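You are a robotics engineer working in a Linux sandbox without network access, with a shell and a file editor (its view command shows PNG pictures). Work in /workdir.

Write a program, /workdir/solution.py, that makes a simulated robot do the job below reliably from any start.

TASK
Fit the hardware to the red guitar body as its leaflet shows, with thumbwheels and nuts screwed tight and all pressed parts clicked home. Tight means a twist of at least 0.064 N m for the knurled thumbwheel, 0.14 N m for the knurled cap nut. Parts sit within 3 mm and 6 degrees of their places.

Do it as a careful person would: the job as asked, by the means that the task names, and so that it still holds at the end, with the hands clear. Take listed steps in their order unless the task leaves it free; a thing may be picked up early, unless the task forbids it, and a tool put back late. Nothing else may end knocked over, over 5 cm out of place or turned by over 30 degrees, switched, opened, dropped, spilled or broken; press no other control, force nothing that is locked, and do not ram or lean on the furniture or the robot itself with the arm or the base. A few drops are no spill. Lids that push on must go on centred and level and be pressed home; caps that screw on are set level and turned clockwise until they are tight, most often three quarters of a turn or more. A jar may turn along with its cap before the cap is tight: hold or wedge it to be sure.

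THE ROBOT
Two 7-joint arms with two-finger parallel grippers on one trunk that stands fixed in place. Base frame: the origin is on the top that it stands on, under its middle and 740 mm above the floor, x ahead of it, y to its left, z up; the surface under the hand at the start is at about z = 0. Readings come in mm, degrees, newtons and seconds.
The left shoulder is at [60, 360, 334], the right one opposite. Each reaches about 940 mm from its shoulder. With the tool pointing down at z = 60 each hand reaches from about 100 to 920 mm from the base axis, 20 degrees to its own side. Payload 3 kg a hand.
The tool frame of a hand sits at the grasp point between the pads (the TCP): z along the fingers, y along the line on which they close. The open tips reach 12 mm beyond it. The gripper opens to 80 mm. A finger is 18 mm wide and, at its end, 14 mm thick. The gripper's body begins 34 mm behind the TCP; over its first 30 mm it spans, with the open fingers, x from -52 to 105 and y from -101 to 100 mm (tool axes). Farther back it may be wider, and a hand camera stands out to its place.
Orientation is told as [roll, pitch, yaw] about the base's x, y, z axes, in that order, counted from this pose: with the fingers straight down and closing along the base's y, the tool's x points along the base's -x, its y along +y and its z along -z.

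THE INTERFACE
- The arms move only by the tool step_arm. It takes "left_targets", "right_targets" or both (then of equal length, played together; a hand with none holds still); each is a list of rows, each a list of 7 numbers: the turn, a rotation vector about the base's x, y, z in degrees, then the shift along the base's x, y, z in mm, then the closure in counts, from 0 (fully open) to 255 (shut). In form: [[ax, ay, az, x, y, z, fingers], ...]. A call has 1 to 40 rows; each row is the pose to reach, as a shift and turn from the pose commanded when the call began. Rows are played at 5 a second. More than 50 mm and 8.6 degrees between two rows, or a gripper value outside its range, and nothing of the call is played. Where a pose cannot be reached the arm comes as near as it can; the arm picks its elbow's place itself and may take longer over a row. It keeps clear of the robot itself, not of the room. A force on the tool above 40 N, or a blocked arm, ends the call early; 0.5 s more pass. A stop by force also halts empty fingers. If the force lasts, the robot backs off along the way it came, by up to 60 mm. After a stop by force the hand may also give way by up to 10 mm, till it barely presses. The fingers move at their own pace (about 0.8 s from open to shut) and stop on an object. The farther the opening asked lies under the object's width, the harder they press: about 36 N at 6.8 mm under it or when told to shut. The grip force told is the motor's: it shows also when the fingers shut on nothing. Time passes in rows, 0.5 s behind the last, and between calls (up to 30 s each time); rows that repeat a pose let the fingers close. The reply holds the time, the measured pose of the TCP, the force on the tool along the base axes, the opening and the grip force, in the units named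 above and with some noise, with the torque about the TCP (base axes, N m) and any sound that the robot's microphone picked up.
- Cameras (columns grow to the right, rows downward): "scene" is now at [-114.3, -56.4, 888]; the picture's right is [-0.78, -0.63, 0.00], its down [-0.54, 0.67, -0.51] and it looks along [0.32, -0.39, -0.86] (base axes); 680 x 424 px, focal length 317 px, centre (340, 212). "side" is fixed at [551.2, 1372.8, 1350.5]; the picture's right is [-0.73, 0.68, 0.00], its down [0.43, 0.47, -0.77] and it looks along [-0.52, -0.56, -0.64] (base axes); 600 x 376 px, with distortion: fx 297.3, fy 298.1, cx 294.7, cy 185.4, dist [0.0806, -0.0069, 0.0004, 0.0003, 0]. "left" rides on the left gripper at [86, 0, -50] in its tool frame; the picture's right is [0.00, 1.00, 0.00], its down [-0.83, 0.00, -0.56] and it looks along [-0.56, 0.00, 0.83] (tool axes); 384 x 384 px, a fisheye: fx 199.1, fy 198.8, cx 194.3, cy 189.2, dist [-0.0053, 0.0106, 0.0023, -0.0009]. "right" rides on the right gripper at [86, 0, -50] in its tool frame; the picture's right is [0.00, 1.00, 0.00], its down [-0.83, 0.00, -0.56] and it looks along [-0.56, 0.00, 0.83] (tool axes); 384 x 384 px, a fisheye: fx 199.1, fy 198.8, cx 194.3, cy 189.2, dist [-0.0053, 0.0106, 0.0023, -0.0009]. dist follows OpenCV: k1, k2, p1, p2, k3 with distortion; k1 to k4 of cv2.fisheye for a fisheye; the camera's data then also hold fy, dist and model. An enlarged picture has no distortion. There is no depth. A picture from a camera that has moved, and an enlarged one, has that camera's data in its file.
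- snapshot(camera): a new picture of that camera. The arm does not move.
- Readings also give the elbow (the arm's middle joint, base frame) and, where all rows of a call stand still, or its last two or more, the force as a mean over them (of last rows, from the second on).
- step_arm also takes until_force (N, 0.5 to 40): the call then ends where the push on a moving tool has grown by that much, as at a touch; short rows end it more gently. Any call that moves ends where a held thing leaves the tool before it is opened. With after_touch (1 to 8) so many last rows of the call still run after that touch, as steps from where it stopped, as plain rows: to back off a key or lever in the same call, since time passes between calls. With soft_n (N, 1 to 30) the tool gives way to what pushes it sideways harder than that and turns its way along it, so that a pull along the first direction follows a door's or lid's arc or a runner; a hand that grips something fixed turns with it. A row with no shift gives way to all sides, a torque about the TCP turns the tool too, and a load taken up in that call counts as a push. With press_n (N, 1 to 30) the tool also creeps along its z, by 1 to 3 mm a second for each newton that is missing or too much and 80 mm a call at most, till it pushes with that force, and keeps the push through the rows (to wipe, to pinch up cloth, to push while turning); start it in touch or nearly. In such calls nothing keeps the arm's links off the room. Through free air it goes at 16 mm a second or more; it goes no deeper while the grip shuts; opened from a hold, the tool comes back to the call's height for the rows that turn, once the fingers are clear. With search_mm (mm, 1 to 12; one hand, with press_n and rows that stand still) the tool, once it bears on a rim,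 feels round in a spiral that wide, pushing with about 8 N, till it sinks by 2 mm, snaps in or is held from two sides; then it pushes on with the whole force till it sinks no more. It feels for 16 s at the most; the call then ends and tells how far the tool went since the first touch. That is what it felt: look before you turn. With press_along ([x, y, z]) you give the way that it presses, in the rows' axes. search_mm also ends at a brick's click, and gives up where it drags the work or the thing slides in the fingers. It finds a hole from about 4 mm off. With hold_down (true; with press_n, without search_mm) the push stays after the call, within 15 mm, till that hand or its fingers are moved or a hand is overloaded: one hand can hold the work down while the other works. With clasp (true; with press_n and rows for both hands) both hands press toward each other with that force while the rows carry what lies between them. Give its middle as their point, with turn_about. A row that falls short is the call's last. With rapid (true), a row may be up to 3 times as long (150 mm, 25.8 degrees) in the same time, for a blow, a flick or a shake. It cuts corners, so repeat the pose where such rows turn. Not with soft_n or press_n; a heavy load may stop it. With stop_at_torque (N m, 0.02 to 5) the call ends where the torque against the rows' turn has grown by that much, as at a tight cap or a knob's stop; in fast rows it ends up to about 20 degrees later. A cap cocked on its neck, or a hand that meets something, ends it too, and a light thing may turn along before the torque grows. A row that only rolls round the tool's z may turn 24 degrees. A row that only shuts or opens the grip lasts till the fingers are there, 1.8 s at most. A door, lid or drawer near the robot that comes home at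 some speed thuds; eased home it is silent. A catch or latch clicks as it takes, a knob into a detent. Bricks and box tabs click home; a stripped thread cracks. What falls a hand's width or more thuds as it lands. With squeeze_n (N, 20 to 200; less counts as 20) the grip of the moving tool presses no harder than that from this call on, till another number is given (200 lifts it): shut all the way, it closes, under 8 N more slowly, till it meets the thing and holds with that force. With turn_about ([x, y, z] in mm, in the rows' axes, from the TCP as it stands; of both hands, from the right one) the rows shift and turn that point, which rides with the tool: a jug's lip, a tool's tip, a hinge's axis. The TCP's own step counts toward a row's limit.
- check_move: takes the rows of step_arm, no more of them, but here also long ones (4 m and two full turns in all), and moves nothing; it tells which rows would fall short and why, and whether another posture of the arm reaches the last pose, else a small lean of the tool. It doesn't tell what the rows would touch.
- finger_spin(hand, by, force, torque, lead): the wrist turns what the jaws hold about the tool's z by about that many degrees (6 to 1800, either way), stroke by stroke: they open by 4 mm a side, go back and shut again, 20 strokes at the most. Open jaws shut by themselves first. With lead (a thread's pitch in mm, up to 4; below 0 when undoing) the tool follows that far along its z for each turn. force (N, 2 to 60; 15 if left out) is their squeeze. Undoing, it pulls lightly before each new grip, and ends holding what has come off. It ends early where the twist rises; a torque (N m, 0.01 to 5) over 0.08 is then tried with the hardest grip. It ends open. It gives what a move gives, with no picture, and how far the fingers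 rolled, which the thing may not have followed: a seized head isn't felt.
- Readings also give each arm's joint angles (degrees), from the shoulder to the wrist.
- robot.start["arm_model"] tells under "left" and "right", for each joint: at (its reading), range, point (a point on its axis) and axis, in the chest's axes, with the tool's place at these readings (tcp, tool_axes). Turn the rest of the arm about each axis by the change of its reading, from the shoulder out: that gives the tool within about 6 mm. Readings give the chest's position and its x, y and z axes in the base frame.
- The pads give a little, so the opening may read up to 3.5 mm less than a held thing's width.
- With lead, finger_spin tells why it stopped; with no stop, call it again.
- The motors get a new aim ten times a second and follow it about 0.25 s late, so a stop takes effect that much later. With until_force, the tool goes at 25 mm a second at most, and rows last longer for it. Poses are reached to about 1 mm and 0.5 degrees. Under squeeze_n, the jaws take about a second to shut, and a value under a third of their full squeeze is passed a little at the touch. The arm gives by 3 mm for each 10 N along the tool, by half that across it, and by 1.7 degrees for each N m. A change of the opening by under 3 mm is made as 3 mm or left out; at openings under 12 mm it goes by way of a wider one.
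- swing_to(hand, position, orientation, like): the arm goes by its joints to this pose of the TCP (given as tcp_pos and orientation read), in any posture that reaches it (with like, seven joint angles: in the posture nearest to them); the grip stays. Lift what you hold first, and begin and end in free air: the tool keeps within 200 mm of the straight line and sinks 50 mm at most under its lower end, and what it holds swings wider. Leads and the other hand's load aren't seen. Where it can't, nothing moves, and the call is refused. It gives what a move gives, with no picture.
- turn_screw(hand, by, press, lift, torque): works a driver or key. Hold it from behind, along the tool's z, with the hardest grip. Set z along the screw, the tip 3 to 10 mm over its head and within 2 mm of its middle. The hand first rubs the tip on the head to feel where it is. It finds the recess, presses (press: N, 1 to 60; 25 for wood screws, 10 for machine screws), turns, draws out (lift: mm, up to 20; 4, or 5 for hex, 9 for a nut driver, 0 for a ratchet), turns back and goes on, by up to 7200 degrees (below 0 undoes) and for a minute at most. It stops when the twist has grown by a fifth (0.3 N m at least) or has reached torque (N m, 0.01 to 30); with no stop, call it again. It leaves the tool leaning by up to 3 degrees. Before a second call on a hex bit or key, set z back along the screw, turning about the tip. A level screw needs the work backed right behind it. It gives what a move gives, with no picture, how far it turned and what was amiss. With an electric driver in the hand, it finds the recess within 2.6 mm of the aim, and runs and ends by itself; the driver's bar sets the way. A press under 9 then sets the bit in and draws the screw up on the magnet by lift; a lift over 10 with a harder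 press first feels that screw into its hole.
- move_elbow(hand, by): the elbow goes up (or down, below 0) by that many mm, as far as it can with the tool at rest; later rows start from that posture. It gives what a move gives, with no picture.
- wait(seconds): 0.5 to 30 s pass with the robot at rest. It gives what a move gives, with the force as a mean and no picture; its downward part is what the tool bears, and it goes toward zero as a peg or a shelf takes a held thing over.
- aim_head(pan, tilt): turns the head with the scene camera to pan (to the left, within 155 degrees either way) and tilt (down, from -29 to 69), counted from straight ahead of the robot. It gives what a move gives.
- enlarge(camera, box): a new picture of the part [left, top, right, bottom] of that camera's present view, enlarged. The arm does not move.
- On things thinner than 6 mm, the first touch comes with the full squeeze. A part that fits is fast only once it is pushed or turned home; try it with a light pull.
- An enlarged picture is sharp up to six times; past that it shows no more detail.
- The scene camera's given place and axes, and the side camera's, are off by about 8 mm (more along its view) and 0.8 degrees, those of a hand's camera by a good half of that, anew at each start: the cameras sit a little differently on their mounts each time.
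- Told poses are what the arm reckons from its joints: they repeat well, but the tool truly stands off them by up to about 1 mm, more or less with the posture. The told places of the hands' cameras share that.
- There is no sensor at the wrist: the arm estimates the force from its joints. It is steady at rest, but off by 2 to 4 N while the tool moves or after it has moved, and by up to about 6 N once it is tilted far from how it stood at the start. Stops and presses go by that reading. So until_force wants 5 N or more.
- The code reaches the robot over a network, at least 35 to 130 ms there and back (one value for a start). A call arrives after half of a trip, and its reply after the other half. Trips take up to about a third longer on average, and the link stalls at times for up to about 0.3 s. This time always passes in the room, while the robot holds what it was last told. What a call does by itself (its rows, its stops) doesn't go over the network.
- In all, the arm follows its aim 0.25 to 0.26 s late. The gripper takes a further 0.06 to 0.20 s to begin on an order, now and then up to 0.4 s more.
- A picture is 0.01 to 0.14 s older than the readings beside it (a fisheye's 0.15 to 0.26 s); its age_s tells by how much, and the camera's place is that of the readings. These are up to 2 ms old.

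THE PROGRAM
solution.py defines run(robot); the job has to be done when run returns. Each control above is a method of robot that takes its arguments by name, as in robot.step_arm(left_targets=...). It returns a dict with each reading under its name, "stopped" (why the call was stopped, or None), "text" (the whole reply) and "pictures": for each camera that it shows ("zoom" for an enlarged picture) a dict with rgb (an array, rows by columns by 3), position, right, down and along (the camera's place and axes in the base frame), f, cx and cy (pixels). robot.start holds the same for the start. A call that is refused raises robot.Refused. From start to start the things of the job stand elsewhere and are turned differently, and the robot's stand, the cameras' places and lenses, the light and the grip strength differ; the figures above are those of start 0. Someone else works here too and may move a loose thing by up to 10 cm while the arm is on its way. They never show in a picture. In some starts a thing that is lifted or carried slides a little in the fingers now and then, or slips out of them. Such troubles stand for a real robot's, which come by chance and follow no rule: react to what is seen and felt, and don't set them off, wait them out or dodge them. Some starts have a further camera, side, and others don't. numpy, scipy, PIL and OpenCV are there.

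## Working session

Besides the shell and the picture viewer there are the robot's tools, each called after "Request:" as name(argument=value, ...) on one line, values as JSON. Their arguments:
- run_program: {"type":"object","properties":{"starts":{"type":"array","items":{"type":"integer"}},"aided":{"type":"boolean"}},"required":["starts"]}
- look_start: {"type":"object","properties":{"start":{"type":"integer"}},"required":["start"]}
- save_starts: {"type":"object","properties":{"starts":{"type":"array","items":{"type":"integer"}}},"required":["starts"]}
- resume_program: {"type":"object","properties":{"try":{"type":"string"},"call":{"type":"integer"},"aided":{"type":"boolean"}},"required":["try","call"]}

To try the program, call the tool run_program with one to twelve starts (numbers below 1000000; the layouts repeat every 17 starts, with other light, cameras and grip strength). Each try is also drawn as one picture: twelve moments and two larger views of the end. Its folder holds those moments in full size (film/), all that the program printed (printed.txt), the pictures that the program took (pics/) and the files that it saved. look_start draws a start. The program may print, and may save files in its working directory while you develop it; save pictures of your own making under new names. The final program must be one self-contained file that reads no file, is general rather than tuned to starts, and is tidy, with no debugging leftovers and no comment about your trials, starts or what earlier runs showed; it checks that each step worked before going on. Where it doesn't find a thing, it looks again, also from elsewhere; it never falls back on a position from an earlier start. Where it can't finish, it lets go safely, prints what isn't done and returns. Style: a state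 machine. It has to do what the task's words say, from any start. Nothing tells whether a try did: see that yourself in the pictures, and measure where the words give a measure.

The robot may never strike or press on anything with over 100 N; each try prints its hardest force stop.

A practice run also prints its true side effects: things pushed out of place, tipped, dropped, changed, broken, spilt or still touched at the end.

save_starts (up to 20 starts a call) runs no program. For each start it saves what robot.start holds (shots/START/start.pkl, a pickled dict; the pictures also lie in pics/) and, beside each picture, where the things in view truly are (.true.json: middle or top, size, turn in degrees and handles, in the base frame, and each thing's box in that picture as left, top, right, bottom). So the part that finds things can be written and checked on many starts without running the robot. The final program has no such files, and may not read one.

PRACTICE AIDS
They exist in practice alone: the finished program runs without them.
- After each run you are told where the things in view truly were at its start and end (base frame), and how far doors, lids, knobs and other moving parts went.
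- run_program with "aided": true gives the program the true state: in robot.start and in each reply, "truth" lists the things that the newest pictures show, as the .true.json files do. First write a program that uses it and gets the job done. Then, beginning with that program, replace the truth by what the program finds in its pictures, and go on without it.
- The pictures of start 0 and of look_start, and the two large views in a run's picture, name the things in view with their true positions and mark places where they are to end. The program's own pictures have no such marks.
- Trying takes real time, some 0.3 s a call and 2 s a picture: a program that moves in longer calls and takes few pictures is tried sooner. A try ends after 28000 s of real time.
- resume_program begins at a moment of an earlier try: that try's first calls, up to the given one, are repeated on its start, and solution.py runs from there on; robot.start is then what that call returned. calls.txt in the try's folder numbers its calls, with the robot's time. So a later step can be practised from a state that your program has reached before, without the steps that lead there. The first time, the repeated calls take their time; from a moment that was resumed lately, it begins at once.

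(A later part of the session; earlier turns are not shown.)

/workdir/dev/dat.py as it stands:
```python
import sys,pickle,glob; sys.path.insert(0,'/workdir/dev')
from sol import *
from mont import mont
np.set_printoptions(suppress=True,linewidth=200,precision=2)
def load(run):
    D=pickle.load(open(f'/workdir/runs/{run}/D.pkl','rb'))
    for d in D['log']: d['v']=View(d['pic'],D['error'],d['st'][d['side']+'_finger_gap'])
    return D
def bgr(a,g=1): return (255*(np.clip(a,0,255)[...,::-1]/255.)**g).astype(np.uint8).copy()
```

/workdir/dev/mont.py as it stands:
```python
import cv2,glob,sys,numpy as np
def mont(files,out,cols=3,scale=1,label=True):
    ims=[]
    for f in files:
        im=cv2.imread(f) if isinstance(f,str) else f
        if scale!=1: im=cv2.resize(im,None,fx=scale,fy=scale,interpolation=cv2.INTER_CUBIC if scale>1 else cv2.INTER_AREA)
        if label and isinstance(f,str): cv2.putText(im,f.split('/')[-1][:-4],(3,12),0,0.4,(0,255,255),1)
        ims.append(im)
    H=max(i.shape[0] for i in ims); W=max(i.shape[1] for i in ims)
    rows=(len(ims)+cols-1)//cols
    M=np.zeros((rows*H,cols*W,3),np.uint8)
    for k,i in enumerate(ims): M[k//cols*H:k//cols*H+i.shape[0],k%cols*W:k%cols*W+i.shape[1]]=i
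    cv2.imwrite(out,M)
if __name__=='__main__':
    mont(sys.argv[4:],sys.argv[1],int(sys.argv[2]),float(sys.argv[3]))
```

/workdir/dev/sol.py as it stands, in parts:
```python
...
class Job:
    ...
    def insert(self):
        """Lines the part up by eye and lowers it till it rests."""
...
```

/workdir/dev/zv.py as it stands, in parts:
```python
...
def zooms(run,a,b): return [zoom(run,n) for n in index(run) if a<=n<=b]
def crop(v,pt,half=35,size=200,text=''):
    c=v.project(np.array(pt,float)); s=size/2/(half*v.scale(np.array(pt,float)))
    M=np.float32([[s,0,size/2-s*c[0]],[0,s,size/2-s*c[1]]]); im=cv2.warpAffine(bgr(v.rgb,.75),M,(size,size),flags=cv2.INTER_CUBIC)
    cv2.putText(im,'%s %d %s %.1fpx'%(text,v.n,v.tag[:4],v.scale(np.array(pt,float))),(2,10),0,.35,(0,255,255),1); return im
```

```bash
cd /workdir; cat src/25_parts.py | cut -c1-170; cat src/30_room.py
```

```text
# ---------------------------------------------------------------------------------- the kit

# The guitar's frame lies on its top, in the middle of the bridge pickup's cavity, with y toward the neck.
GUITAR_TOP = 50.0
OFF_THE_BENCH = 26.0    # what stands higher is on the guitar
GUITAR_OUTLINE = np.array([
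    (-114, -154), (-85, -166), (-43, -177), (-24, -178), (20, -178), (51, -175), (74, -168), (108, -154), (127, -138),
    (142, -117), (150, -91), (151, -72), (148, -53), (138, -23), (113, 22), (108, 40), (105, 57), (107, 80), (115, 103),
    (121, 132), (123, 149), (122, 167), (109, 200), (98, 214), (81, 222), (68, 216), (62, 205), (56, 179), (50, 170),
    (42, 165), (34, 179), (25, 184), (0, 187), (-25, 184), (-35, 178), (-43, 152), (-50, 148), (-60, 149), (-75, 168),
    (-85, 177), (-97, 179), (-116, 159), (-120, 140), (-121, 114), (-119, 96), (-111, 65), (-111, 46), (-119, 13),
    (-144, -35), (-151, -65), (-152, -83), (-149, -101), (-141, -123), (-131, -138)], float)
GUITAR_CAVITIES = [patch(0, 0, 71.4, 39.4, 0), patch(0, 88, 71.4, 39.4, 0), patch(-78, 78, 27.9, 49.9, 0),
                   patch(-92, -66, 26.9, 141.6, 0), disc(88, 147, 17.4, 0), disc(-42, -142.8, 14.3, 0)]
NECK_POCKET = patch(0, 154.5, 55, 67, 0)
CAVITY_FLOORS = (*zip(GUITAR_CAVITIES, (-12, -12, -17, -21)), (NECK_POCKET, -15.5))
GUITAR_FIXTURES = Shape(
    [block for x in (-1, 1) for block in (disc(37 * x, -44, 11, 0, 3.2), disc(37 * x, -44, 4, 3.2, 21),
                                          disc(41 * x, -90, 6, 0, 23.3), disc(41 * x, 0, 3, 0, 5.6),
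                                          disc(41 * x, 88, 3, 0, 5.6), disc(-92, -66 + 78.5 * x, 3, 0, 3.5))]
    + [block for x, y in ((-65.7, 120), (-64.9, 39)) for block in (disc(x, y, 13, 0, 5), disc(x, y, 3.5, 5, 10))]
    + [disc(x, y, 22, -50, -21) for x, y in ((-122.5, 55), (116, 66), (1.5, -189.5), (0, 198.5))])
GUARD_OUTLINE = (
    (51.3, 17.9), (48.9, 22.1), (45.3, 25.1), (41.2, 26.9), (34.9, 27.8), (26.5, 27.1), (3.5, 23.5), (-22.1, 21.9),
    (-29.3, 20.8), (-35.7, 18.7), (-40.9, 15.2), (-44.5, 10.9), (-47.3, 6.2), (-49.8, 0.6), (-51.9, -6.2),
    (-53.4, -12.8), (-53.3, -17.5), (-51.6, -21.1), (-47.9, -23.6), (-40.4, -25.3), (-30, -25.9), (3.7, -25.3),
    (33.2, -27.7), (42, -27.2), (47.8, -25.2), (52.2, -20.1), (54.3, -12.8), (54.7, -5.1), (54.4, 3.2), (53, 12.7))
POTS = (-57, -19, 19, 57)
SADDLES = np.arange(-2.5, 3)


@dataclass
class Grip:
    """Two faces of a part that the pads can take, `width` apart; on a round part their `length` is 0.

    To fit the part, the fingertips go to the height `tips`, up to `near` mm from the faces' middle.
    A grip without that height serves only to move the part. About a round or a `pivot` grip the part can be turned over.
    """
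    width: float
    length: float
    foot: float
    top: float
    tips: float = None
    near: float = 0.0
    frame: np.ndarray = field(default_factory=pose)
    pivot: bool = False

    @cached_property
    def face(self):
        """Points midway between the two faces."""
        return np.array([(x, 0, z) for x in np.linspace(-0.5, 0.5, 1 + int(self.length / 3)) * self.length
                         for z in np.linspace(self.foot, self.top, 5)])

    def tipped(self, lie):
        """The grip as it offers itself on a part that lies in the pose `lie`."""
        frame = lie @ self.frame
        along = unit(np.cross(frame[:3, 1], UP))
        frame[:3, 0], frame[:3, 2] = along, np.cross(along, frame[:3, 1])
        frame[:3, 3] = carry(lie @ self.frame, self.face.mean(0))
        face = carry(inverse(frame) @ lie @ self.frame, self.face)
        top = face[:, 2].max()
        grip = Grip(self.width, np.ptp(face[:, 0]), min(-top, top - 9), top, frame=frame, pivot=self.pivot or not self.length)
        grip.face = face
        return grip


# Colours as they differ from the mat's, on the scale of View.tones: lightness, red over green, green over blue.
STEEL, BLACK, GOLD, CREAM = (0.5, 0.21, -0.05), (-0.4, 0.16, -0.08), (0.1, 0.38, 0.56), (0.5, 0.23, 0.02)
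WHITE, NAVY, ORANGE, GLARE = (0.7, 0.2, -0.12), (-0.2, 0.02, -0.28), (-0.1, 0.63, 0.84), (0.6, 0.15, 0.1)
MIRRORED_LACQUER = (-0.4, 1, 0.3)


@dataclass(eq=False)
class Kind:
    """A kind of part. It looks the same after each turn by `symmetry` degrees; 0 stands for a round part.

    It is laid out at the height `rest`. A fingertip can drag it by its `crown`.
    After a fall it may lie turned about its x axis by one of its `rolls`, and show its `hidden` marks and its `dome`.
    """
    name: str
    colour: tuple
    shape: Shape
    symmetry: int
    grips: list
    rest: float = 0.0
    crown: Block = None
    rolls: tuple = ()
    hidden: list = field(default_factory=list)
    dome: list = None

    def __post_init__(self):
        self.upright, self.lie = self, pose()

    @cached_property
    def forms(self):
        """The kind itself, and the other ways in which it can lie on a level floor."""
        return [self, *(Tipped(self, pose(roll=roll)) for roll in self.rolls)]

    def turns(self, step=10):
        return range(0, 360, self.symmetry or step)

    @property
    def height(self):
        return max(block.top for block in self.shape.blocks + self.shape.marks)

    @property
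    def body(self):
        return max(self.shape.blocks, key=lambda block: block.length * block.width)

    @cached_property
    def probes(self):
        """Points on the part that have its colour."""
        rim, normals = self.body.outline()
        return at_height(rim - min(2.2, self.body.width / 12) * normals, self.body.top)

    @cached_property
    def rim(self):
        return self.body.outline(1)

    @property
    def radius(self):
        return max(self.body.length, self.body.width) / 2

    @property
    def tipping_angle(self):
        return np.degrees(np.arctan2(min(self.shape.blocks, key=lambda block: block.foot).width, 0.94 * self.height))

    def skin(self, spacing, levels=2):
        """Points round the part's body, at several heights."""
        return np.vstack([at_height(self.body.outline(spacing)[0], z) for z in np.linspace(0, self.height, levels)])

    def distance(self, points):
        """Room to the side of the part or, counted threefold, above it."""
        return np.maximum(self.body.distance(points), 3 * (points[..., 2] - self.height))

    @cached_property
    def main_edges(self):
        """The edges that mark the part from high above, and that lie at about one height."""
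        points, tangents = self.shape.edges(1e4 * UP)
        main = (np.abs(points[:, 2] - self.body.top - 1.5) < 3) | (self is not self.upright)
        return points[main], tangents[main]


class Tipped(Kind):
    """A kind of part as it lies when it is turned by `tip`, in a frame that is level again."""

    def __init__(self, kind, tip):
        marks = kind.shape.marks + kind.hidden
        shape = DomedShape(kind.body, kind.dome, marks) if kind.dome else Shape(kind.shape.blocks, marks)
        low, high = (bound(carry(tip, shape.corners), 0) for bound in (np.min, np.max))
        lie, over = pose(*-(low + high)[:2] / 2, -low[2]) @ tip, lean(tip) > 175
        box = Block(0, 0, *(high - low)[:2], min(kind.body.corner if over else 2, *(high - low)[:2] / 2), 0, (high - low)[2])
        grips = [grip if kind.symmetry else replace(grip, frame=pose(yaw=90)) for grip in kind.grips]
        if kind.dome:
            end = kind.dome[-1]
            grips.append(Grip(end.top, end.width, -end.width / 4, end.width / 4, frame=pose(z=end.top / 2, roll=90)))
        grips = [grip.tipped(lie) for grip in grips if abs((lie @ grip.frame)[2, 1]) < 0.45]
        corners = carry(lie, shape.corners)
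        ridge = corners[corners[:, 2] > box.top - 0.7, :2]
        crown = patch(*(ridge.min(0) + ridge.max(0)) / 2, *np.ptp(ridge, axis=0) + 3, box.top)
        if not (kind.symmetry or kind.dome) and abs(lie[2, 2]) < 0.65:    # a flange on edge can be pinched at its top
            grips.append(Grip(kind.body.top - kind.body.foot, 8, box.top - 7.5, box.top, frame=pose(crown.x, crown.y)))
        super().__init__(kind.name, kind.colour, TippedShape(box, shape, lie), kind.symmetry if over else 360, grips, crown=crown)
        self.upright, self.lie = kind, lie
        waist = at_height(kind.body.outline()[0], (kind.body.foot + kind.body.top) / 2)
        spots = carry(lie, np.r_[kind.probes, at_height(kind.probes[:, :2], kind.body.foot), waist])
        self.probes = spots[~self.shape.hides(spots, 1e4 * UP)]


def form_of(kind, T):
    """The form in which a part of a kind lies when it has the pose T, and that form's level pose."""
    if kind.symmetry:
        yaw, tip = heading(T), pose(yaw=-heading(T)) @ pose(*-T[:3, 3]) @ T
    else:
        yaw, tip = np.degrees(np.arctan2(T[0, 2], -T[1, 2])), pose(roll=lean(T))
    if kind.symmetry == 180 and tip[2, 1] < 0:
        yaw, tip = yaw + 180, pose(yaw=180) @ tip @ pose(yaw=180)
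    form = next((form for form in kind.forms if lean(tip @ inverse(form.lie)) < max(3, 90 / kind.radius)), None)
    form, middle = form or Tipped(kind, tip), kind.height / 2 * UP
    return form, pose(*carry(T, middle), yaw=yaw) @ pose(*-carry(form.lie, middle))


def holes(spacing, diameter, z, y=0.0):
    return [disc(side * spacing / 2, y, diameter, z) for side in (-1, 1)]


def pickup(name, colour):
    poles = [disc(x, y, 4.6, 20.6) for x in (-25, 25) for y in (-9, 9)]
    return Kind(name, colour, Shape([Block(0, 0, 70, 38, 2, 0, 19.6)], poles), 180,
                [Grip(38, 66, 0, 19.6, 13.5, 10), Grip(70, 34, 0, 19.6, frame=pose(yaw=90), pivot=True)],
                crown=patch(0, 0, 68, 36, 19.6), rolls=(90, 180))


TAILPIECE = Kind("tailpiece", GOLD, Shape([Block(0, 0, 102, 19.2, 9.6, 0, 13)], holes(82, 6.5, 13)), 180,
                 [Grip(19, 82, 0, 13, 2, 12), Grip(13, 70, -9.6, 9.6, frame=pose(z=6.5, roll=90))],
                 crown=patch(0, 0, 94, 17, 13), rolls=(90,), hidden=holes(82, 6.5, 0))
THUMBWHEEL = Kind("thumbwheel", STEEL, Shape([disc(0, 0, 21, 0, 7)], [disc(0, 0, 5.4, 7)]), 0,
                  [Grip(21, 0, 0, 7, 1.5)], rolls=(90,), hidden=[disc(0, 0, 5.4, 0)])
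BRIDGE = Kind("bridge", STEEL, Shape(
    [Block(0, 0, 88.4, 15.2, 7.6, 0, 11)] + [Block(10.4 * k, -0.7 * k, 8.5, 4, 0, 14.4, 14.5) for k in SADDLES],
    holes(74, 4.7, 11) + [patch(10.4 * k, 0, 9.2, 11.5, 11) for k in SADDLES]), 180,
    [Grip(15, 73, 0, 11, 2, 9), Grip(14.5, 50, -3.5, 3.5, frame=pose(z=7.2, roll=90))],
    crown=patch(0, 0, 82, 13, 11), rolls=(90, 180), hidden=holes(74, 4.7, 0))
CAP_NUT = Kind("cap nut", GOLD, Shape([disc(0, 0, 17.4, 0, 13.4)]), 0, [Grip(17.5, 0, 0, 13, 3)],
               crown=disc(0, 0, 10, 15.2), rolls=(90, 180), hidden=[disc(0, 0, 6.3, 0)], dome=[disc(0, 0, 14.2, 15.2)])
BATTERY = Kind("battery", NAVY, Shape([Block(-1.75, 0, 45, 26, 2, 0, 16.6)], [patch(13.35, 0, 10.8, 22.6, 17)]), 360,
               [Grip(26.5, 42, 0, 17, 11, 6), Grip(48.5, 25, 0, 17, frame=pose(yaw=90), pivot=True)],
               crown=patch(-2, 0, 43, 24, 17), rolls=(90, -90, 180))
BLACK_PICKUP, GOLD_PICKUP = pickup("black pickup", BLACK), pickup("gold pickup", GOLD)
PICKGUARD = Kind("pickguard", WHITE,
                 Shape([Plate(0, 0, 106, 50, 15, 0, 3, np.array(GUARD_OUTLINE))], holes(81, 4.3, 3, -13)), 360,
                 [Grip(48, 6, -3, 3, -2.5, frame=pose(-16, -1.7, yaw=2), pivot=True)],
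                 rest=14, rolls=(180,), hidden=holes(81, 4.3, 0, -13))
RING = Kind("pickup ring", CREAM,
            Shape([Block(0, 0, 92, 48, 3, 0, 7)], holes(82, 3.7, 7) + [patch(0, 0, 71.5, 39.4, 7)]), 180,
            [Grip(4.3, 20, 0, 7, 3, frame=pose(y=side * 21.85)) for side in (1, -1)], rest=14)
SWITCH = Kind("toggle switch", CREAM,
              Shape([disc(0, 0, 16, 0, 14), disc(0, 0, 32, 14, 16), disc(0, 0, 15, 16, 25), disc(0, 0, 4, 25, 36)]), 0,
              [Grip(15.5, 0, 16, 25, 17), Grip(4, 0, 25, 36), Grip(32, 0, 14, 16), Grip(16, 0, 0, 14)], rolls=(60, 125))
JACK = Kind("output jack", GOLD,
            Shape([disc(0, 0, 13, 0, 14), disc(0, 0, 30, 14, 16), disc(0, 0, 15.7, 16, 25.2)], [disc(0, 0, 5.6, 25.2)]), 0,
            [Grip(16, 0, 16, 25.2, 17), Grip(30, 0, 14, 16), Grip(13, 0, 0, 14)], rolls=(59, 128, 180))
PANEL = Kind("control panel", STEEL, Shape(
    [Block(0, 0, 170.6, 34.4, 17.2, 12, 14.2)] + [block for x in POTS for block in (
        disc(x, 0, 23, 0, 12), disc(x, 0, 11.5, 14.2, 16.7), disc(x, 0, 5.3, 16.7, 29.5))], holes(157, 3.4, 14.2)), 180,
    [Grip(43.3, 0, 16.7, 29.5, 17.5, frame=pose(yaw=90)), Grip(34, 90, 4, 14.2)], rolls=(65, 133))
SWITCH_CAP = Kind("switch cap", ORANGE, Shape([disc(0, 0, 10.7, 0, 12.5)], [disc(0, 0, 5, 18)]), 0,
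                  [Grip(10.7, 0, 0, 12.5, 4)], rest=22, rolls=(90,), hidden=[disc(0, 0, 4.4, 0)],
                  dome=[disc(0, 0, 9, 15.5), disc(0, 0, 5.4, 18)])
KNOB = Kind("knob", BLACK, Shape([disc(0, 0, 19.6, 0, 14)], [disc(0, 0, 12.2, 18.2)]), 0, [Grip(20, 0, 0, 15, 4)],
            crown=disc(0, 0, 12.2, 18.2), rolls=(90, 180), hidden=[disc(0, 0, 6, 0)],
            dome=[disc(0, 0, 18, 16.3), disc(0, 0, 14, 17.6)])


@dataclass(eq=False)
class Part:
    """A part that has been seen, with its pose in the base frame. It is `sighted` once it was seen from close above."""
    kind: Kind
    pose: np.ndarray
    score: float = 0.0
    sighted: bool = False
    fitted: bool = False
    tries: int = 0

    @property
    def on_its_stand(self):
        return self.kind.rest > 0 and abs(self.pose[2, 3] - self.kind.rest) < 1


@dataclass(eq=False)
class Seat:
    """A part's place in the guitar's frame, and how the part goes in.

    Counted from the seated height, the part meets its posts or its hole at `entry` and first rests at `catch`.
    It is screwed down to `torque`, or it snaps home under the fingertips at `press`: their x, y, yaw and opening.
    """
    step: int
    kind: Kind
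    pose: np.ndarray
    entry: float
    catch: float = 0.0
    torque: float = 0.0
    press: tuple = None
    done: bool = False


def leaflet():
    """The seats in the order of the leaflet's steps."""
    middle = (0, 0, 0, 0)
    return [Seat(2, TAILPIECE, pose(0, -90), 23.3),
            *(Seat(2, THUMBWHEEL, pose(x, -44, 3.2), 17.8, 3.3, torque=0.09) for x in (37, -37)),
            Seat(3, BRIDGE, pose(0, -44, 10.2), 10.8),
            *(Seat(3, CAP_NUT, pose(x, -90, 13), 10.3, 6.4, torque=0.19) for x in (41, -41)),
            Seat(4, BATTERY, pose(-78, 78, -15.6, yaw=-90), 15.6, 5.3),
            Seat(4, BLACK_PICKUP, pose(0, 0, -11), 11),
            Seat(4, GOLD_PICKUP, pose(0, 88, -11), 11),
            Seat(5, PICKGUARD, pose(-78.3, 79.4, 5, yaw=90.55), 5, 1.8, press=(0, -13, 90, 44)),
            Seat(5, RING, pose(0, 0), 8.6, 5.8, press=(0, 0, 90, 74)),
            Seat(5, RING, pose(0, 88), 8.6, 5.8, press=(0, 0, 90, 74)),
            Seat(6, SWITCH, pose(88, 147, -14), 14, 1.5, press=middle),
            Seat(6, JACK, pose(-42, -142.8, -14), 14, 1.5, press=middle),
            Seat(6, PANEL, pose(-92, -66, -12, yaw=90), 12, 1.2, press=(0, 0, 90, 30)),
            Seat(7, SWITCH_CAP, pose(88, 147, 11), 12, 2, press=middle),
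            *(Seat(7, KNOB, pose(-92, -66 + y, 4.7), 12.8, 1.6, press=middle) for y in POTS)]


# ---------------------------------------------------------------------------------- the room

class Room:
    """The workstation round the guitar: its walls, its two leaflets and all that lies on the bench."""

    BENCH_EDGE, WALL_AHEAD, WALL_RIGHT = -435, 369, -454   # in the guitar's frame
    LEAFLETS = ((165.5, -189, 233, 56.5, 345), (79, 499, 1050, 0, 320))   # front, from y, to y, foot, top

    def __init__(self):
        self.guitar = None
        self.parts = []
        self.clutter = []
        self.arm_feet = []
        self.decoys = []         # sightings that turned out to be something else
        self.tried = []          # where a part lay, and the tool pose that was tried on it there

    @property
    def loose(self):
        return [part for part in self.parts if not part.fitted]

    @property
    def guitar_outline(self):
        return carry(self.guitar, at_height(GUITAR_OUTLINE, 0))

    def distance(self, points, graze=0.0):
        """Distance from the walls, the leaflets on their stands and the robot's camera mast.

        The leaflets' card needs less of a margin than the rest, by `graze`.
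        """
        d = np.hypot(points[..., 0] + 15, points[..., 1]) - 65
        if self.guitar is None:
            return d
        x, y, z = np.moveaxis(carry(inverse(self.guitar), points) + (0, 0, GUITAR_TOP), -1, 0)
        d = np.minimum(d, np.minimum(self.WALL_AHEAD - x, y - self.WALL_RIGHT))
        for front, first, last, foot, top in self.LEAFLETS:
            before, beside = (front - x) * 0.866 + (z - foot) * 0.5, np.maximum(first - y, y - last)
            sheet = np.maximum(np.maximum(before, np.maximum(foot - z, z - top)), beside + np.clip(-before - 12, 0, 60))
            stand = np.maximum(np.maximum(front - x - 0.5, beside - 9.5), 3 * (z - foot))
            d = np.minimum(d, np.minimum(sheet + graze, stand))
        return d

    def from_feet(self, points):
        """Distance from the space round the arms' feet that the robot keeps its hands out of."""
        x, y = (points[..., axis, None] - np.array(self.arm_feet)[:, axis] for axis in (0, 1))
        return np.maximum(np.hypot(x, y) - 104.5, x - 100.5).min(-1)

    def trespass(self, tool):
        """By how much the hand's body reaches into that space."""
        return max(0, -self.from_feet(carry(tool, hand_skin()[1])).min())

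    def is_free(self, grid, floor, foot_radius=75):
        """Which cells of a plan lie where a part can stand at that height: on the guitar's top, or off it."""
        outline = self.guitar_outline[:, 1::-1] - grid[0, 0, 1::-1]
        cell = grid[1, 0, 0] - grid[0, 0, 0]
        guitar = cv2.fillPoly(np.zeros(grid.shape[:2], np.uint8), [np.round(outline / cell).astype(np.int32)], 1)
        local = carry(inverse(self.guitar), grid)
        free = (guitar == (floor > OFF_THE_BENCH)) & (self.distance(grid) > 0) & (local[..., 0] > self.BENCH_EDGE)
        for x, y in self.arm_feet:
            free &= np.hypot(grid[..., 0] - x, grid[..., 1] - y) > foot_radius
        for peg in GUITAR_FIXTURES.blocks[-4:]:
            free &= peg.distance(local) > 3
        return free

    def solids(self, without=None):
        """The upper outlines of all that is known on the bench, in the order in which they cover one another."""
        outlines = []
        for outline in self.clutter:
            bears = without and without.pose[2, 3] > 3 and encloses(outline, without.pose)
            outlines.append(np.minimum(outline, (np.inf, np.inf, without.pose[2, 3])) if bears else outline)
        for shape, T in [(GUITAR_FIXTURES, self.guitar)] + [(p.kind.shape, p.pose) for p in self.parts if p is not without]:
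            outlines += [carry(T, at_height(rim, block.top)) for block, rim, _ in shape.outlines]
        outlines.sort(key=lambda outline: outline[:, 2].max())
        lower = sum(outline[:, 2].max() < GUITAR_TOP for outline in outlines)
        cavities = [carry(self.guitar, at_height(cavity.outline()[0], floor)) for cavity, floor in CAVITY_FLOORS]
        return outlines[:lower] + [self.guitar_outline] + cavities + outlines[lower:]


class Relief:
    """The heights round a place on the bench, and how far a hand keeps from them."""

    SIZE = 660

    def __init__(self, room, centre, without=None, cell=0.6):
        self.room, self.cell, self.corner = room, cell, centre[:2] - self.SIZE * cell / 2
        heights = np.zeros((self.SIZE, self.SIZE), np.float32)
        for solid in room.solids(without):
            cv2.fillPoly(heights, [np.round((solid[:, 1::-1] - self.corner[::-1]) / self.cell).astype(np.int32)],
                         np.ceil(2 * solid[:, 2].max() - 0.1) / 2)
        self.levels = []
        for level in np.unique(heights[heights > 0]):
            solid = (heights >= level).astype(np.uint8)
            outside, inside = (cv2.distanceTransform(mask, cv2.DIST_L2, 5) for mask in (1 - solid, solid))
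            self.levels.append((level, ((outside - inside) * self.cell).ravel()))

    def distance(self, points, floor=True):
        """Room to the side; room above counts threefold, since heights are known better."""
        cells = np.clip(np.round((points[..., :2] - self.corner) / self.cell).astype(int), 0, self.SIZE - 1)
        cells = cells[..., 0] * self.SIZE + cells[..., 1]
        d = np.minimum(self.room.distance(points, graze=4), 8 * points[..., 2] - 3 if floor else np.inf)
        d = np.minimum(d, self.room.from_feet(points) + 20)
        for level, sideways in self.levels:
            d = np.minimum(d, np.maximum(sideways[cells], 3 * (points[..., 2] - level)))
        return d

    def finger_clearance(self, tools, gaps):
        """How far the fingers keep from everything, for each of a stack of tool poses and their openings."""
        finger = hand_skin()[0] + np.multiply.outer(gaps, (0, 0.5, 0))[..., None, :]
        return np.minimum(*(self.distance(carry(tools, finger * (1, side, 1))).min(1) for side in (1, -1)))

    def clearance(self, tools, gaps, part=None, load=()):
        """The same for the whole hand and its load. Of a part that it is to take, only the fingers may come near."""
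        body = carry(tools, hand_skin()[1])
        free = np.minimum(self.distance(body), 4 * self.room.from_feet(body))
        if part:
            free = np.minimum(free, part.kind.distance(carry(inverse(part.pose), body)))
        if len(load):
            free = np.c_[free, self.distance(carry(tools, load)) - 1]
        return np.minimum(free.min(1), self.finger_clearance(tools, gaps))
```

```bash
cd /workdir; cat dev/tp.sh; bash dev/tp.sh 042_start626 2049 2098 | cut -c1-220; ls runs/042_start626 | head -20
```

```text
#!/bin/bash
# tap lines of a run between two calls
awk -v a=$2 -v b=$3 '($1+0>=a && $1+0<=b) || ((/REFUSED/||/^==/) && last>=a && last<b) {print} /^[0-9]/{last=$1}' /workdir/runs/$1/tap.txt | grep -v " wait \| enlarge " | sed 's/like=\[[^]]*\]//; s/step_arm //' | cut -c1-${4:-200}
== CHOOSE
== PLAN
== LOCATE
2050 3169s swing_to  -> [571.5, -723.5, 116.3] F[0.1, -1.9, -0.9] gap80.0 q[-33, 30, -2, 110, 2, 40, -130] 
2052 3172s right=1x[0, 0, 0, 0, 0, 0, 70] -> [571.4, -723.5, 116.4] F[0.0, -2.0, -0.9] gap58.0 q[-33, 30, -2, 110, 2, 40, -130] 
2055 3175s right=2x[-0.1, -0.1, -0.1, -0.1, 1.3, -56.9, 70.0] -> [571.1, -721.9, 60.0] F[-1.1, -1.0, -0.9] gap58.0 q[-33, 37, -2, 109, 2, 34, -130] 
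== NUDGE
2058 3177s right=1x[-0.0, 0.1, -0.2, 0.5, -0.8, -5.3, 70.0] -> [572.0, -722.3, 54.8] F[-0.6, -0.7, 0.3] gap58.0 q[-33, 37, -2, 109, 2, 34, -130] 
2060 3179s right=1x[-0.0, 0.1, -0.2, -0.7, -0.2, 0.0, 70.0] -> [571.4, -723.0, 54.4] F[-0.8, -0.8, 0.5] gap58.0 q[-33, 37, -2, 109, 2, 34, -129] 
2062 3180s right=1x[-0.0, 0.1, 0.3, -0.1, 0.5, 0.1, 70.0] -> [570.7, -722.5, 54.6] F[-0.7, -0.8, 0.5] gap58.0 q[-34, 37, -2, 109, 2, 33, -130] 
2064 3182s right=1x[-0.0, 0.1, -0.2, 0.6, -0.1, 0.0, 70.0] -> [572.0, -722.6, 54.7] F[0.6, -1.5, 0.2] gap58.0 q[-33, 38, -2, 109, 2, 34, -129] 
2065 3184s right=4x[0.1, -0.5, -0.2, -0.7, 0.1, -30.2, 70.0] until_force=10 -> [570.9, -722.6, 24.4] F[-0.4, -1.6, -0.1] gap58.0 q[-34, 41, -2, 108, 2, 31, -129] 
2067 3189s right=14x[0.0, 0.0, 0.0, -1.0, 20.3, 2.0, 70.0] until_force=12 -> [569.9, -701.8, 26.0] F[-1.0, -0.4, 0.5] gap58.0 q[-32, 39, -1, 111, 2, 30, -128] 
2068 3191s right=7x[0.0, 0.0, 0.0, 0.0, 0.0, 90.1, 70.0] -> [569.6, -701.8, 116.3] F[0.8, 0.7, -0.3] gap58.0 q[-32, 28, -1, 113, 1, 38, -127] 
== INSPECT
2069 3192s right=1x[0, 0, 0, 0, 0, 0, 0] -> [569.7, -701.8, 116.1] F[0.8, 0.6, -0.3] gap80.0 q[-32, 28, -1, 113, 1, 38, -127] 
2070 3194s swing_to  -> [483.9, -721.5, 130.8] F[1.0, 0.5, -1.9] gap80.0 q[-8, 20, -31, 132, -10, 23, -152] 
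2071 3195s swing_to  -> [528.8, -645.8, 157.2] F[0.0, -0.5, -2.1] gap80.0 q[0, 14, -29, 142, 0, 2, -163] 
2074 3198s swing_to  -> [551.6, -676.7, 175.2] F[0.2, 0.4, -1.4] gap80.0 q[-1, 17, -30, 137, -2, 3, -128] 
2075 3200s swing_to  -> [571.7, -708.7, 193.4] F[-0.3, 1.9, -1.4] gap80.0 q[-6, 19, -29, 132, -7, 3, -92] 
2076 3201s swing_to  -> [589.2, -739.4, 211.9] F[0.8, -0.3, -0.2] gap80.0 q[-10, 21, -27, 126, -11, 3, -56] 
2077 3203s swing_to  -> [604.0, -770.9, 231.3] F[1.3, 0.2, -1.6] gap80.0 q[-12, 23, -27, 121, -13, 3, -22] 
2078 3204s swing_to  -> [597.2, -745.0, 211.7] F[0.1, 0.7, 0.6] gap80.0 q[-9, 22, -28, 122, -11, 10, 0] 
2079 3206s swing_to  -> [588.5, -716.3, 194.2] F[1.9, 0.8, -1.9] gap80.0 q[-5, 21, -28, 123, -7, 17, 21] 
2080 3207s swing_to  -> [565.0, -649.1, 163.6] F[-1.5, 0.7, -1.4] gap80.0 q[1, 19, -29, 126, 0, 31, 63] 
2083 3211s swing_to  -> [562.4, -673.1, 266.6] F[1.6, -1.3, -1.2] gap80.0 q[-9, 6, -24, 128, 16, 30, 38] 
2084 3212s swing_to  -> [533.4, -699.0, 382.3] F[-1.1, 0.5, -0.7] gap80.0 q[-19, -8, -18, 131, 32, 29, 12] 
2085 3215s swing_to  -> [559.2, -629.8, 352.2] F[0.0, -3.4, -1.1] gap80.0 q[-19, -4, -12, 124, 13, 46, -74] 
2086 3219s swing_to  -> [548.8, -592.2, 327.5] F[-1.0, -1.4, 0.8] gap80.0 q[-14, 0, -10, 118, -4, 64, -161] 
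2087 3221s swing_to  -> [575.2, -644.3, 246.9] F[-0.3, -1.2, -0.1] gap80.0 q[-47, 16, 21, 111, -13, 60, -179] 
2088 3222s swing_to  -> [585.6, -666.8, 205.0] F[-0.8, -0.8, -0.3] gap80.0 q[-52, 23, 25, 108, -17, 58, -188] 
2089 3223s swing_to  -> [594.1, -687.6, 165.2] F[-0.5, -0.6, -1.0] gap80.0 q[-57, 31, 29, 104, -22, 56, -197] 
2092 3225s swing_to  -> [614.2, -707.0, 252.4] F[0.7, 0.1, -2.2] gap80.0 q[-55, 25, 26, 99, -12, 59, -184] 
2093 3226s swing_to  -> [628.2, -713.0, 346.4] F[0.6, -0.4, 0.4] gap80.0 q[-55, 19, 25, 94, -4, 63, -169] 
2094 3228s swing_to  -> [634.1, -680.7, 553.1] F[-1.8, -3.2, -2.4] gap80.0 q[-51, 8, 19, 84, 14, 70, -141] 
2095 3229s swing_to  -> [626.5, -716.5, 354.4] F[-0.6, -1.2, 0.2] gap80.0 q[-44, 16, 11, 96, 10, 60, -136] 
2096 3230s swing_to  -> [569.6, -711.4, 165.3] F[-0.7, -0.5, -2.0] gap80.0 q[-39, 26, 3, 108, 5, 50, -129] 
calls.txt
film
film.png
l0320.pkl
l0323.pkl
l0946.pkl
l0949.pkl
l0953.pkl
l0956.pkl
l0959.pkl
l0962.pkl
l0966.pkl
l0971.pkl
l0975.pkl
l1014.pkl
l1018.pkl
l1081.pkl
l1086.pkl
l1090.pkl
l1094.pkl
```

```bash
cd /workdir; cat dev/zv.py; cat dev/st.py
```

```text
# zoom pictures of a run as Views, by call number
import sys,glob,json,re,pickle,functools
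sys.path.insert(0,'/workdir/dev')
from st import *
from mont import mont
from pfit import draw
from dat import bgr
CAMERA = np.array([[0, -0.8269, -0.5623, 86.2], [1, 0, 0, 0], [0, -0.5623, 0.8269, -50.85], [0, 0, 0, 1]])
@functools.cache
def index(run):
    fs=sorted(glob.glob('/workdir/runs/%s/pics/*_zoom.png'%run),key=lambda f:int(f.split('/')[-1].split('_')[0])); out={}; gap=80; tag=''; k=0
    for l in open('/workdir/runs/%s/tap.txt'%run):
        if l.startswith('=='): tag=l[3:].strip()
        m=re.search(r' gap([\d.]+)',l)
        if m: gap=float(m.group(1))
        if re.match(r'\d+ enlarge',l) and k<len(fs): out[int(l.split()[0])]=(fs[k],gap,tag,'left' if 'camera=left' in l else 'right'); k+=1
    return out
@functools.cache
def errors(run):
    d=pickle.load(open(sorted(glob.glob('/workdir/runs/%s/s[0-9]*.pkl'%run))[-1],'rb')); return dict(zip(('right','left'),d['errors']))
@functools.cache
def usual(run): return np.mean([zoom(run,n,np.zeros(4,np.float32)).mat for n in [k for k,x in index(run).items() if x[2]=='SURVEY'][:24:3]],(0,1,2))
def zoom(run,n,u=None):
    f,gap,tag,side=index(run)[n]; p=json.load(open(f[:-4]+'.json')); p['rgb']=cv2.imread(f)[...,::-1].copy()
    v=View(p,CAMERA,errors(run)[side][:8],gap,usual(run) if u is None else u); v.n,v.tag=n,tag; return v
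def zooms(run,a,b): return [zoom(run,n) for n in index(run) if a<=n<=b]
def crop(v,pt,half=35,size=200,text=''):
    c=v.project(np.array(pt,float)); s=size/2/(half*v.scale(np.array(pt,float)))
    M=np.float32([[s,0,size/2-s*c[0]],[0,s,size/2-s*c[1]]]); im=cv2.warpAffine(bgr(v.rgb,.75),M,(size,size),flags=cv2.INTER_CUBIC)
    cv2.putText(im,'%s %d %s %.1fpx'%(text,v.n,v.tag[:4],v.scale(np.array(pt,float))),(2,10),0,.35,(0,255,255),1); return im
# load a saved state of a run as a Job with a stand-in robot
import sys,pickle,glob,re
sys.path.insert(0,'/workdir/dev')
from sol import *
import sol
np.set_printoptions(suppress=True,linewidth=200,precision=2)
class R: pass
def load(run,n):
    fs=sorted(glob.glob('/workdir/runs/%s/s[0-9]*.pkl'%run)); f=[f for f in fs if int(f[-8:-4])<=n][-1]
    d=pickle.load(open(f,'rb')); N=int(re.search(r'start(\d+)',run).group(1))
    r=R(); r.start=pickle.load(open('/workdir/shots/%d/start.pkl'%(N%17),'rb')); job=Job(r)
    room=d['room']; job.room=room; job.seats=d['seats']; job.chores=d['chores']; job.part=d['part']; job.strikes=d['strikes']; job.surveys=d['surveys']
    kinds={k.name:k for k in vars(sol).values() if isinstance(k,Kind)}
    room.__dict__.setdefault('decoys',[])
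    for p in room.parts+job.seats+job.chores+[job.part]*bool(job.part)+room.decoys:
        if isinstance(p.kind,Tipped): p.kind.upright=kinds[p.kind.name]
        else: p.kind=kinds[p.kind.name]
    fresh=leaflet()
    for f,o in zip(fresh,job.seats): f.done=o.done
    job.seats=fresh
    for a,e,c in zip(job.arms,d['errors'],d['cal']):
        a.room=room; a.error=e[:8]; a.calibrated=c; a.rest=np.array(Arm.PARKED[a.side],float); a.reply=dict(r.start); a.reply[a.side+'_joint angles']=a.rest
    return job
```

```bash
cd /workdir; cat > dev/t70.py <<'E'
# crops of the INSPECT views of a run round a point: RUN a b x y z
import sys; sys.path.insert(0,'/workdir/dev')
from zv import *
run,a,b=sys.argv[1],int(sys.argv[2]),int(sys.argv[3]); pt=[float(v) for v in sys.argv[4:7]]; half=float(sys.argv[7]) if len(sys.argv)>7 else 55
ims=[crop(v,pt,half,300) for v in zooms(run,a,b)][:12]
while len(ims)%4: ims.append(ims[0]*0)
cv2.imwrite('/workdir/pics/g1.png',np.vstack([np.hstack(ims[i:i+4]) for i in range(0,len(ims),4)]))
E
python3 dev/t70.py 042_start626 2020 2098 570 -698 8; bash dev/tp.sh 042_start626 925 942 | cut -c1-220
```

```text
== PICK
927 1505s right=1x[0.1, 0.2, 0.0, 0.5, 0.5, -4.8, 185.0] -> [110.0, -677.5, 43.7] F[1.0, 0.0, 0.7] gap21.6 q[-54, 12, -16, 165, 42, 5, -142] 
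929 1508s right=3x[0.1, 0.2, 0.0, 0.1, -0.3, -29.7, 185.0] until_force=10 -> [110.0, -678.3, 14.4] F[-1.5, -0.1, 1.0] gap21.6 q[-67, 19, -1, 161, 54, 0, -152] 
931 1510s right=1x[0, 0, 0, 0, 0, 0, 255] -> [110.2, -678.2, 14.4] F[-1.5, -0.2, 1.0] gap14.2 q[-67, 19, -1, 161, 54, 0, -152] 
934 1514s right=7x[0.0, 0.0, 0.0, 0.0, 0.0, 104.0, 255.0] -> [110.5, -677.7, 113.3] F[-1.7, -0.3, -0.5] gap0.0 q[-40, -11, -48, 169, -25, 21, -94] stopped in row 7: the held thing left the tool
== CARRY
935 1516s swing_to  -> [381.3, -440.7, 118.0] F[0.3, 0.4, -0.5] gap0.0 q[-10, -8, -5, 168, -3, 20, -12] 
== INSERT
937 1518s right=1x[0.2, -0.1, -0.1, -0.9, -0.1, -20.5, 255.0] -> [378.9, -441.0, 97.5] F[-0.8, 0.7, -0.3] gap0.0 q[-9, -4, -6, 169, 0, 15, -14] 
939 1520s right=1x[-0.2, 0.3, -0.1, 1.2, 0.1, -0.4, 255.0] -> [380.5, -440.7, 97.4] F[-1.7, 0.4, -1.0] gap0.0 q[-9, -3, -5, 168, -1, 16, -13] 
== RECOVER
941 1522s right=1x[0, 0, 0, 0, 0, 0, 185] -> [380.5, -440.6, 97.4] F[-1.5, 0.3, -0.8] gap22.0 q[-9, -3, -5, 168, -1, 15, -13] 
942 1524s right=2x[0.0, 0.0, 0.0, 0.0, 0.0, 18.7, 185.0] -> [380.4, -440.8, 115.7] F[-0.5, -1.2, 0.3] gap22.0 q[-10, -8, -5, 168, -2, 20, -12] 
```

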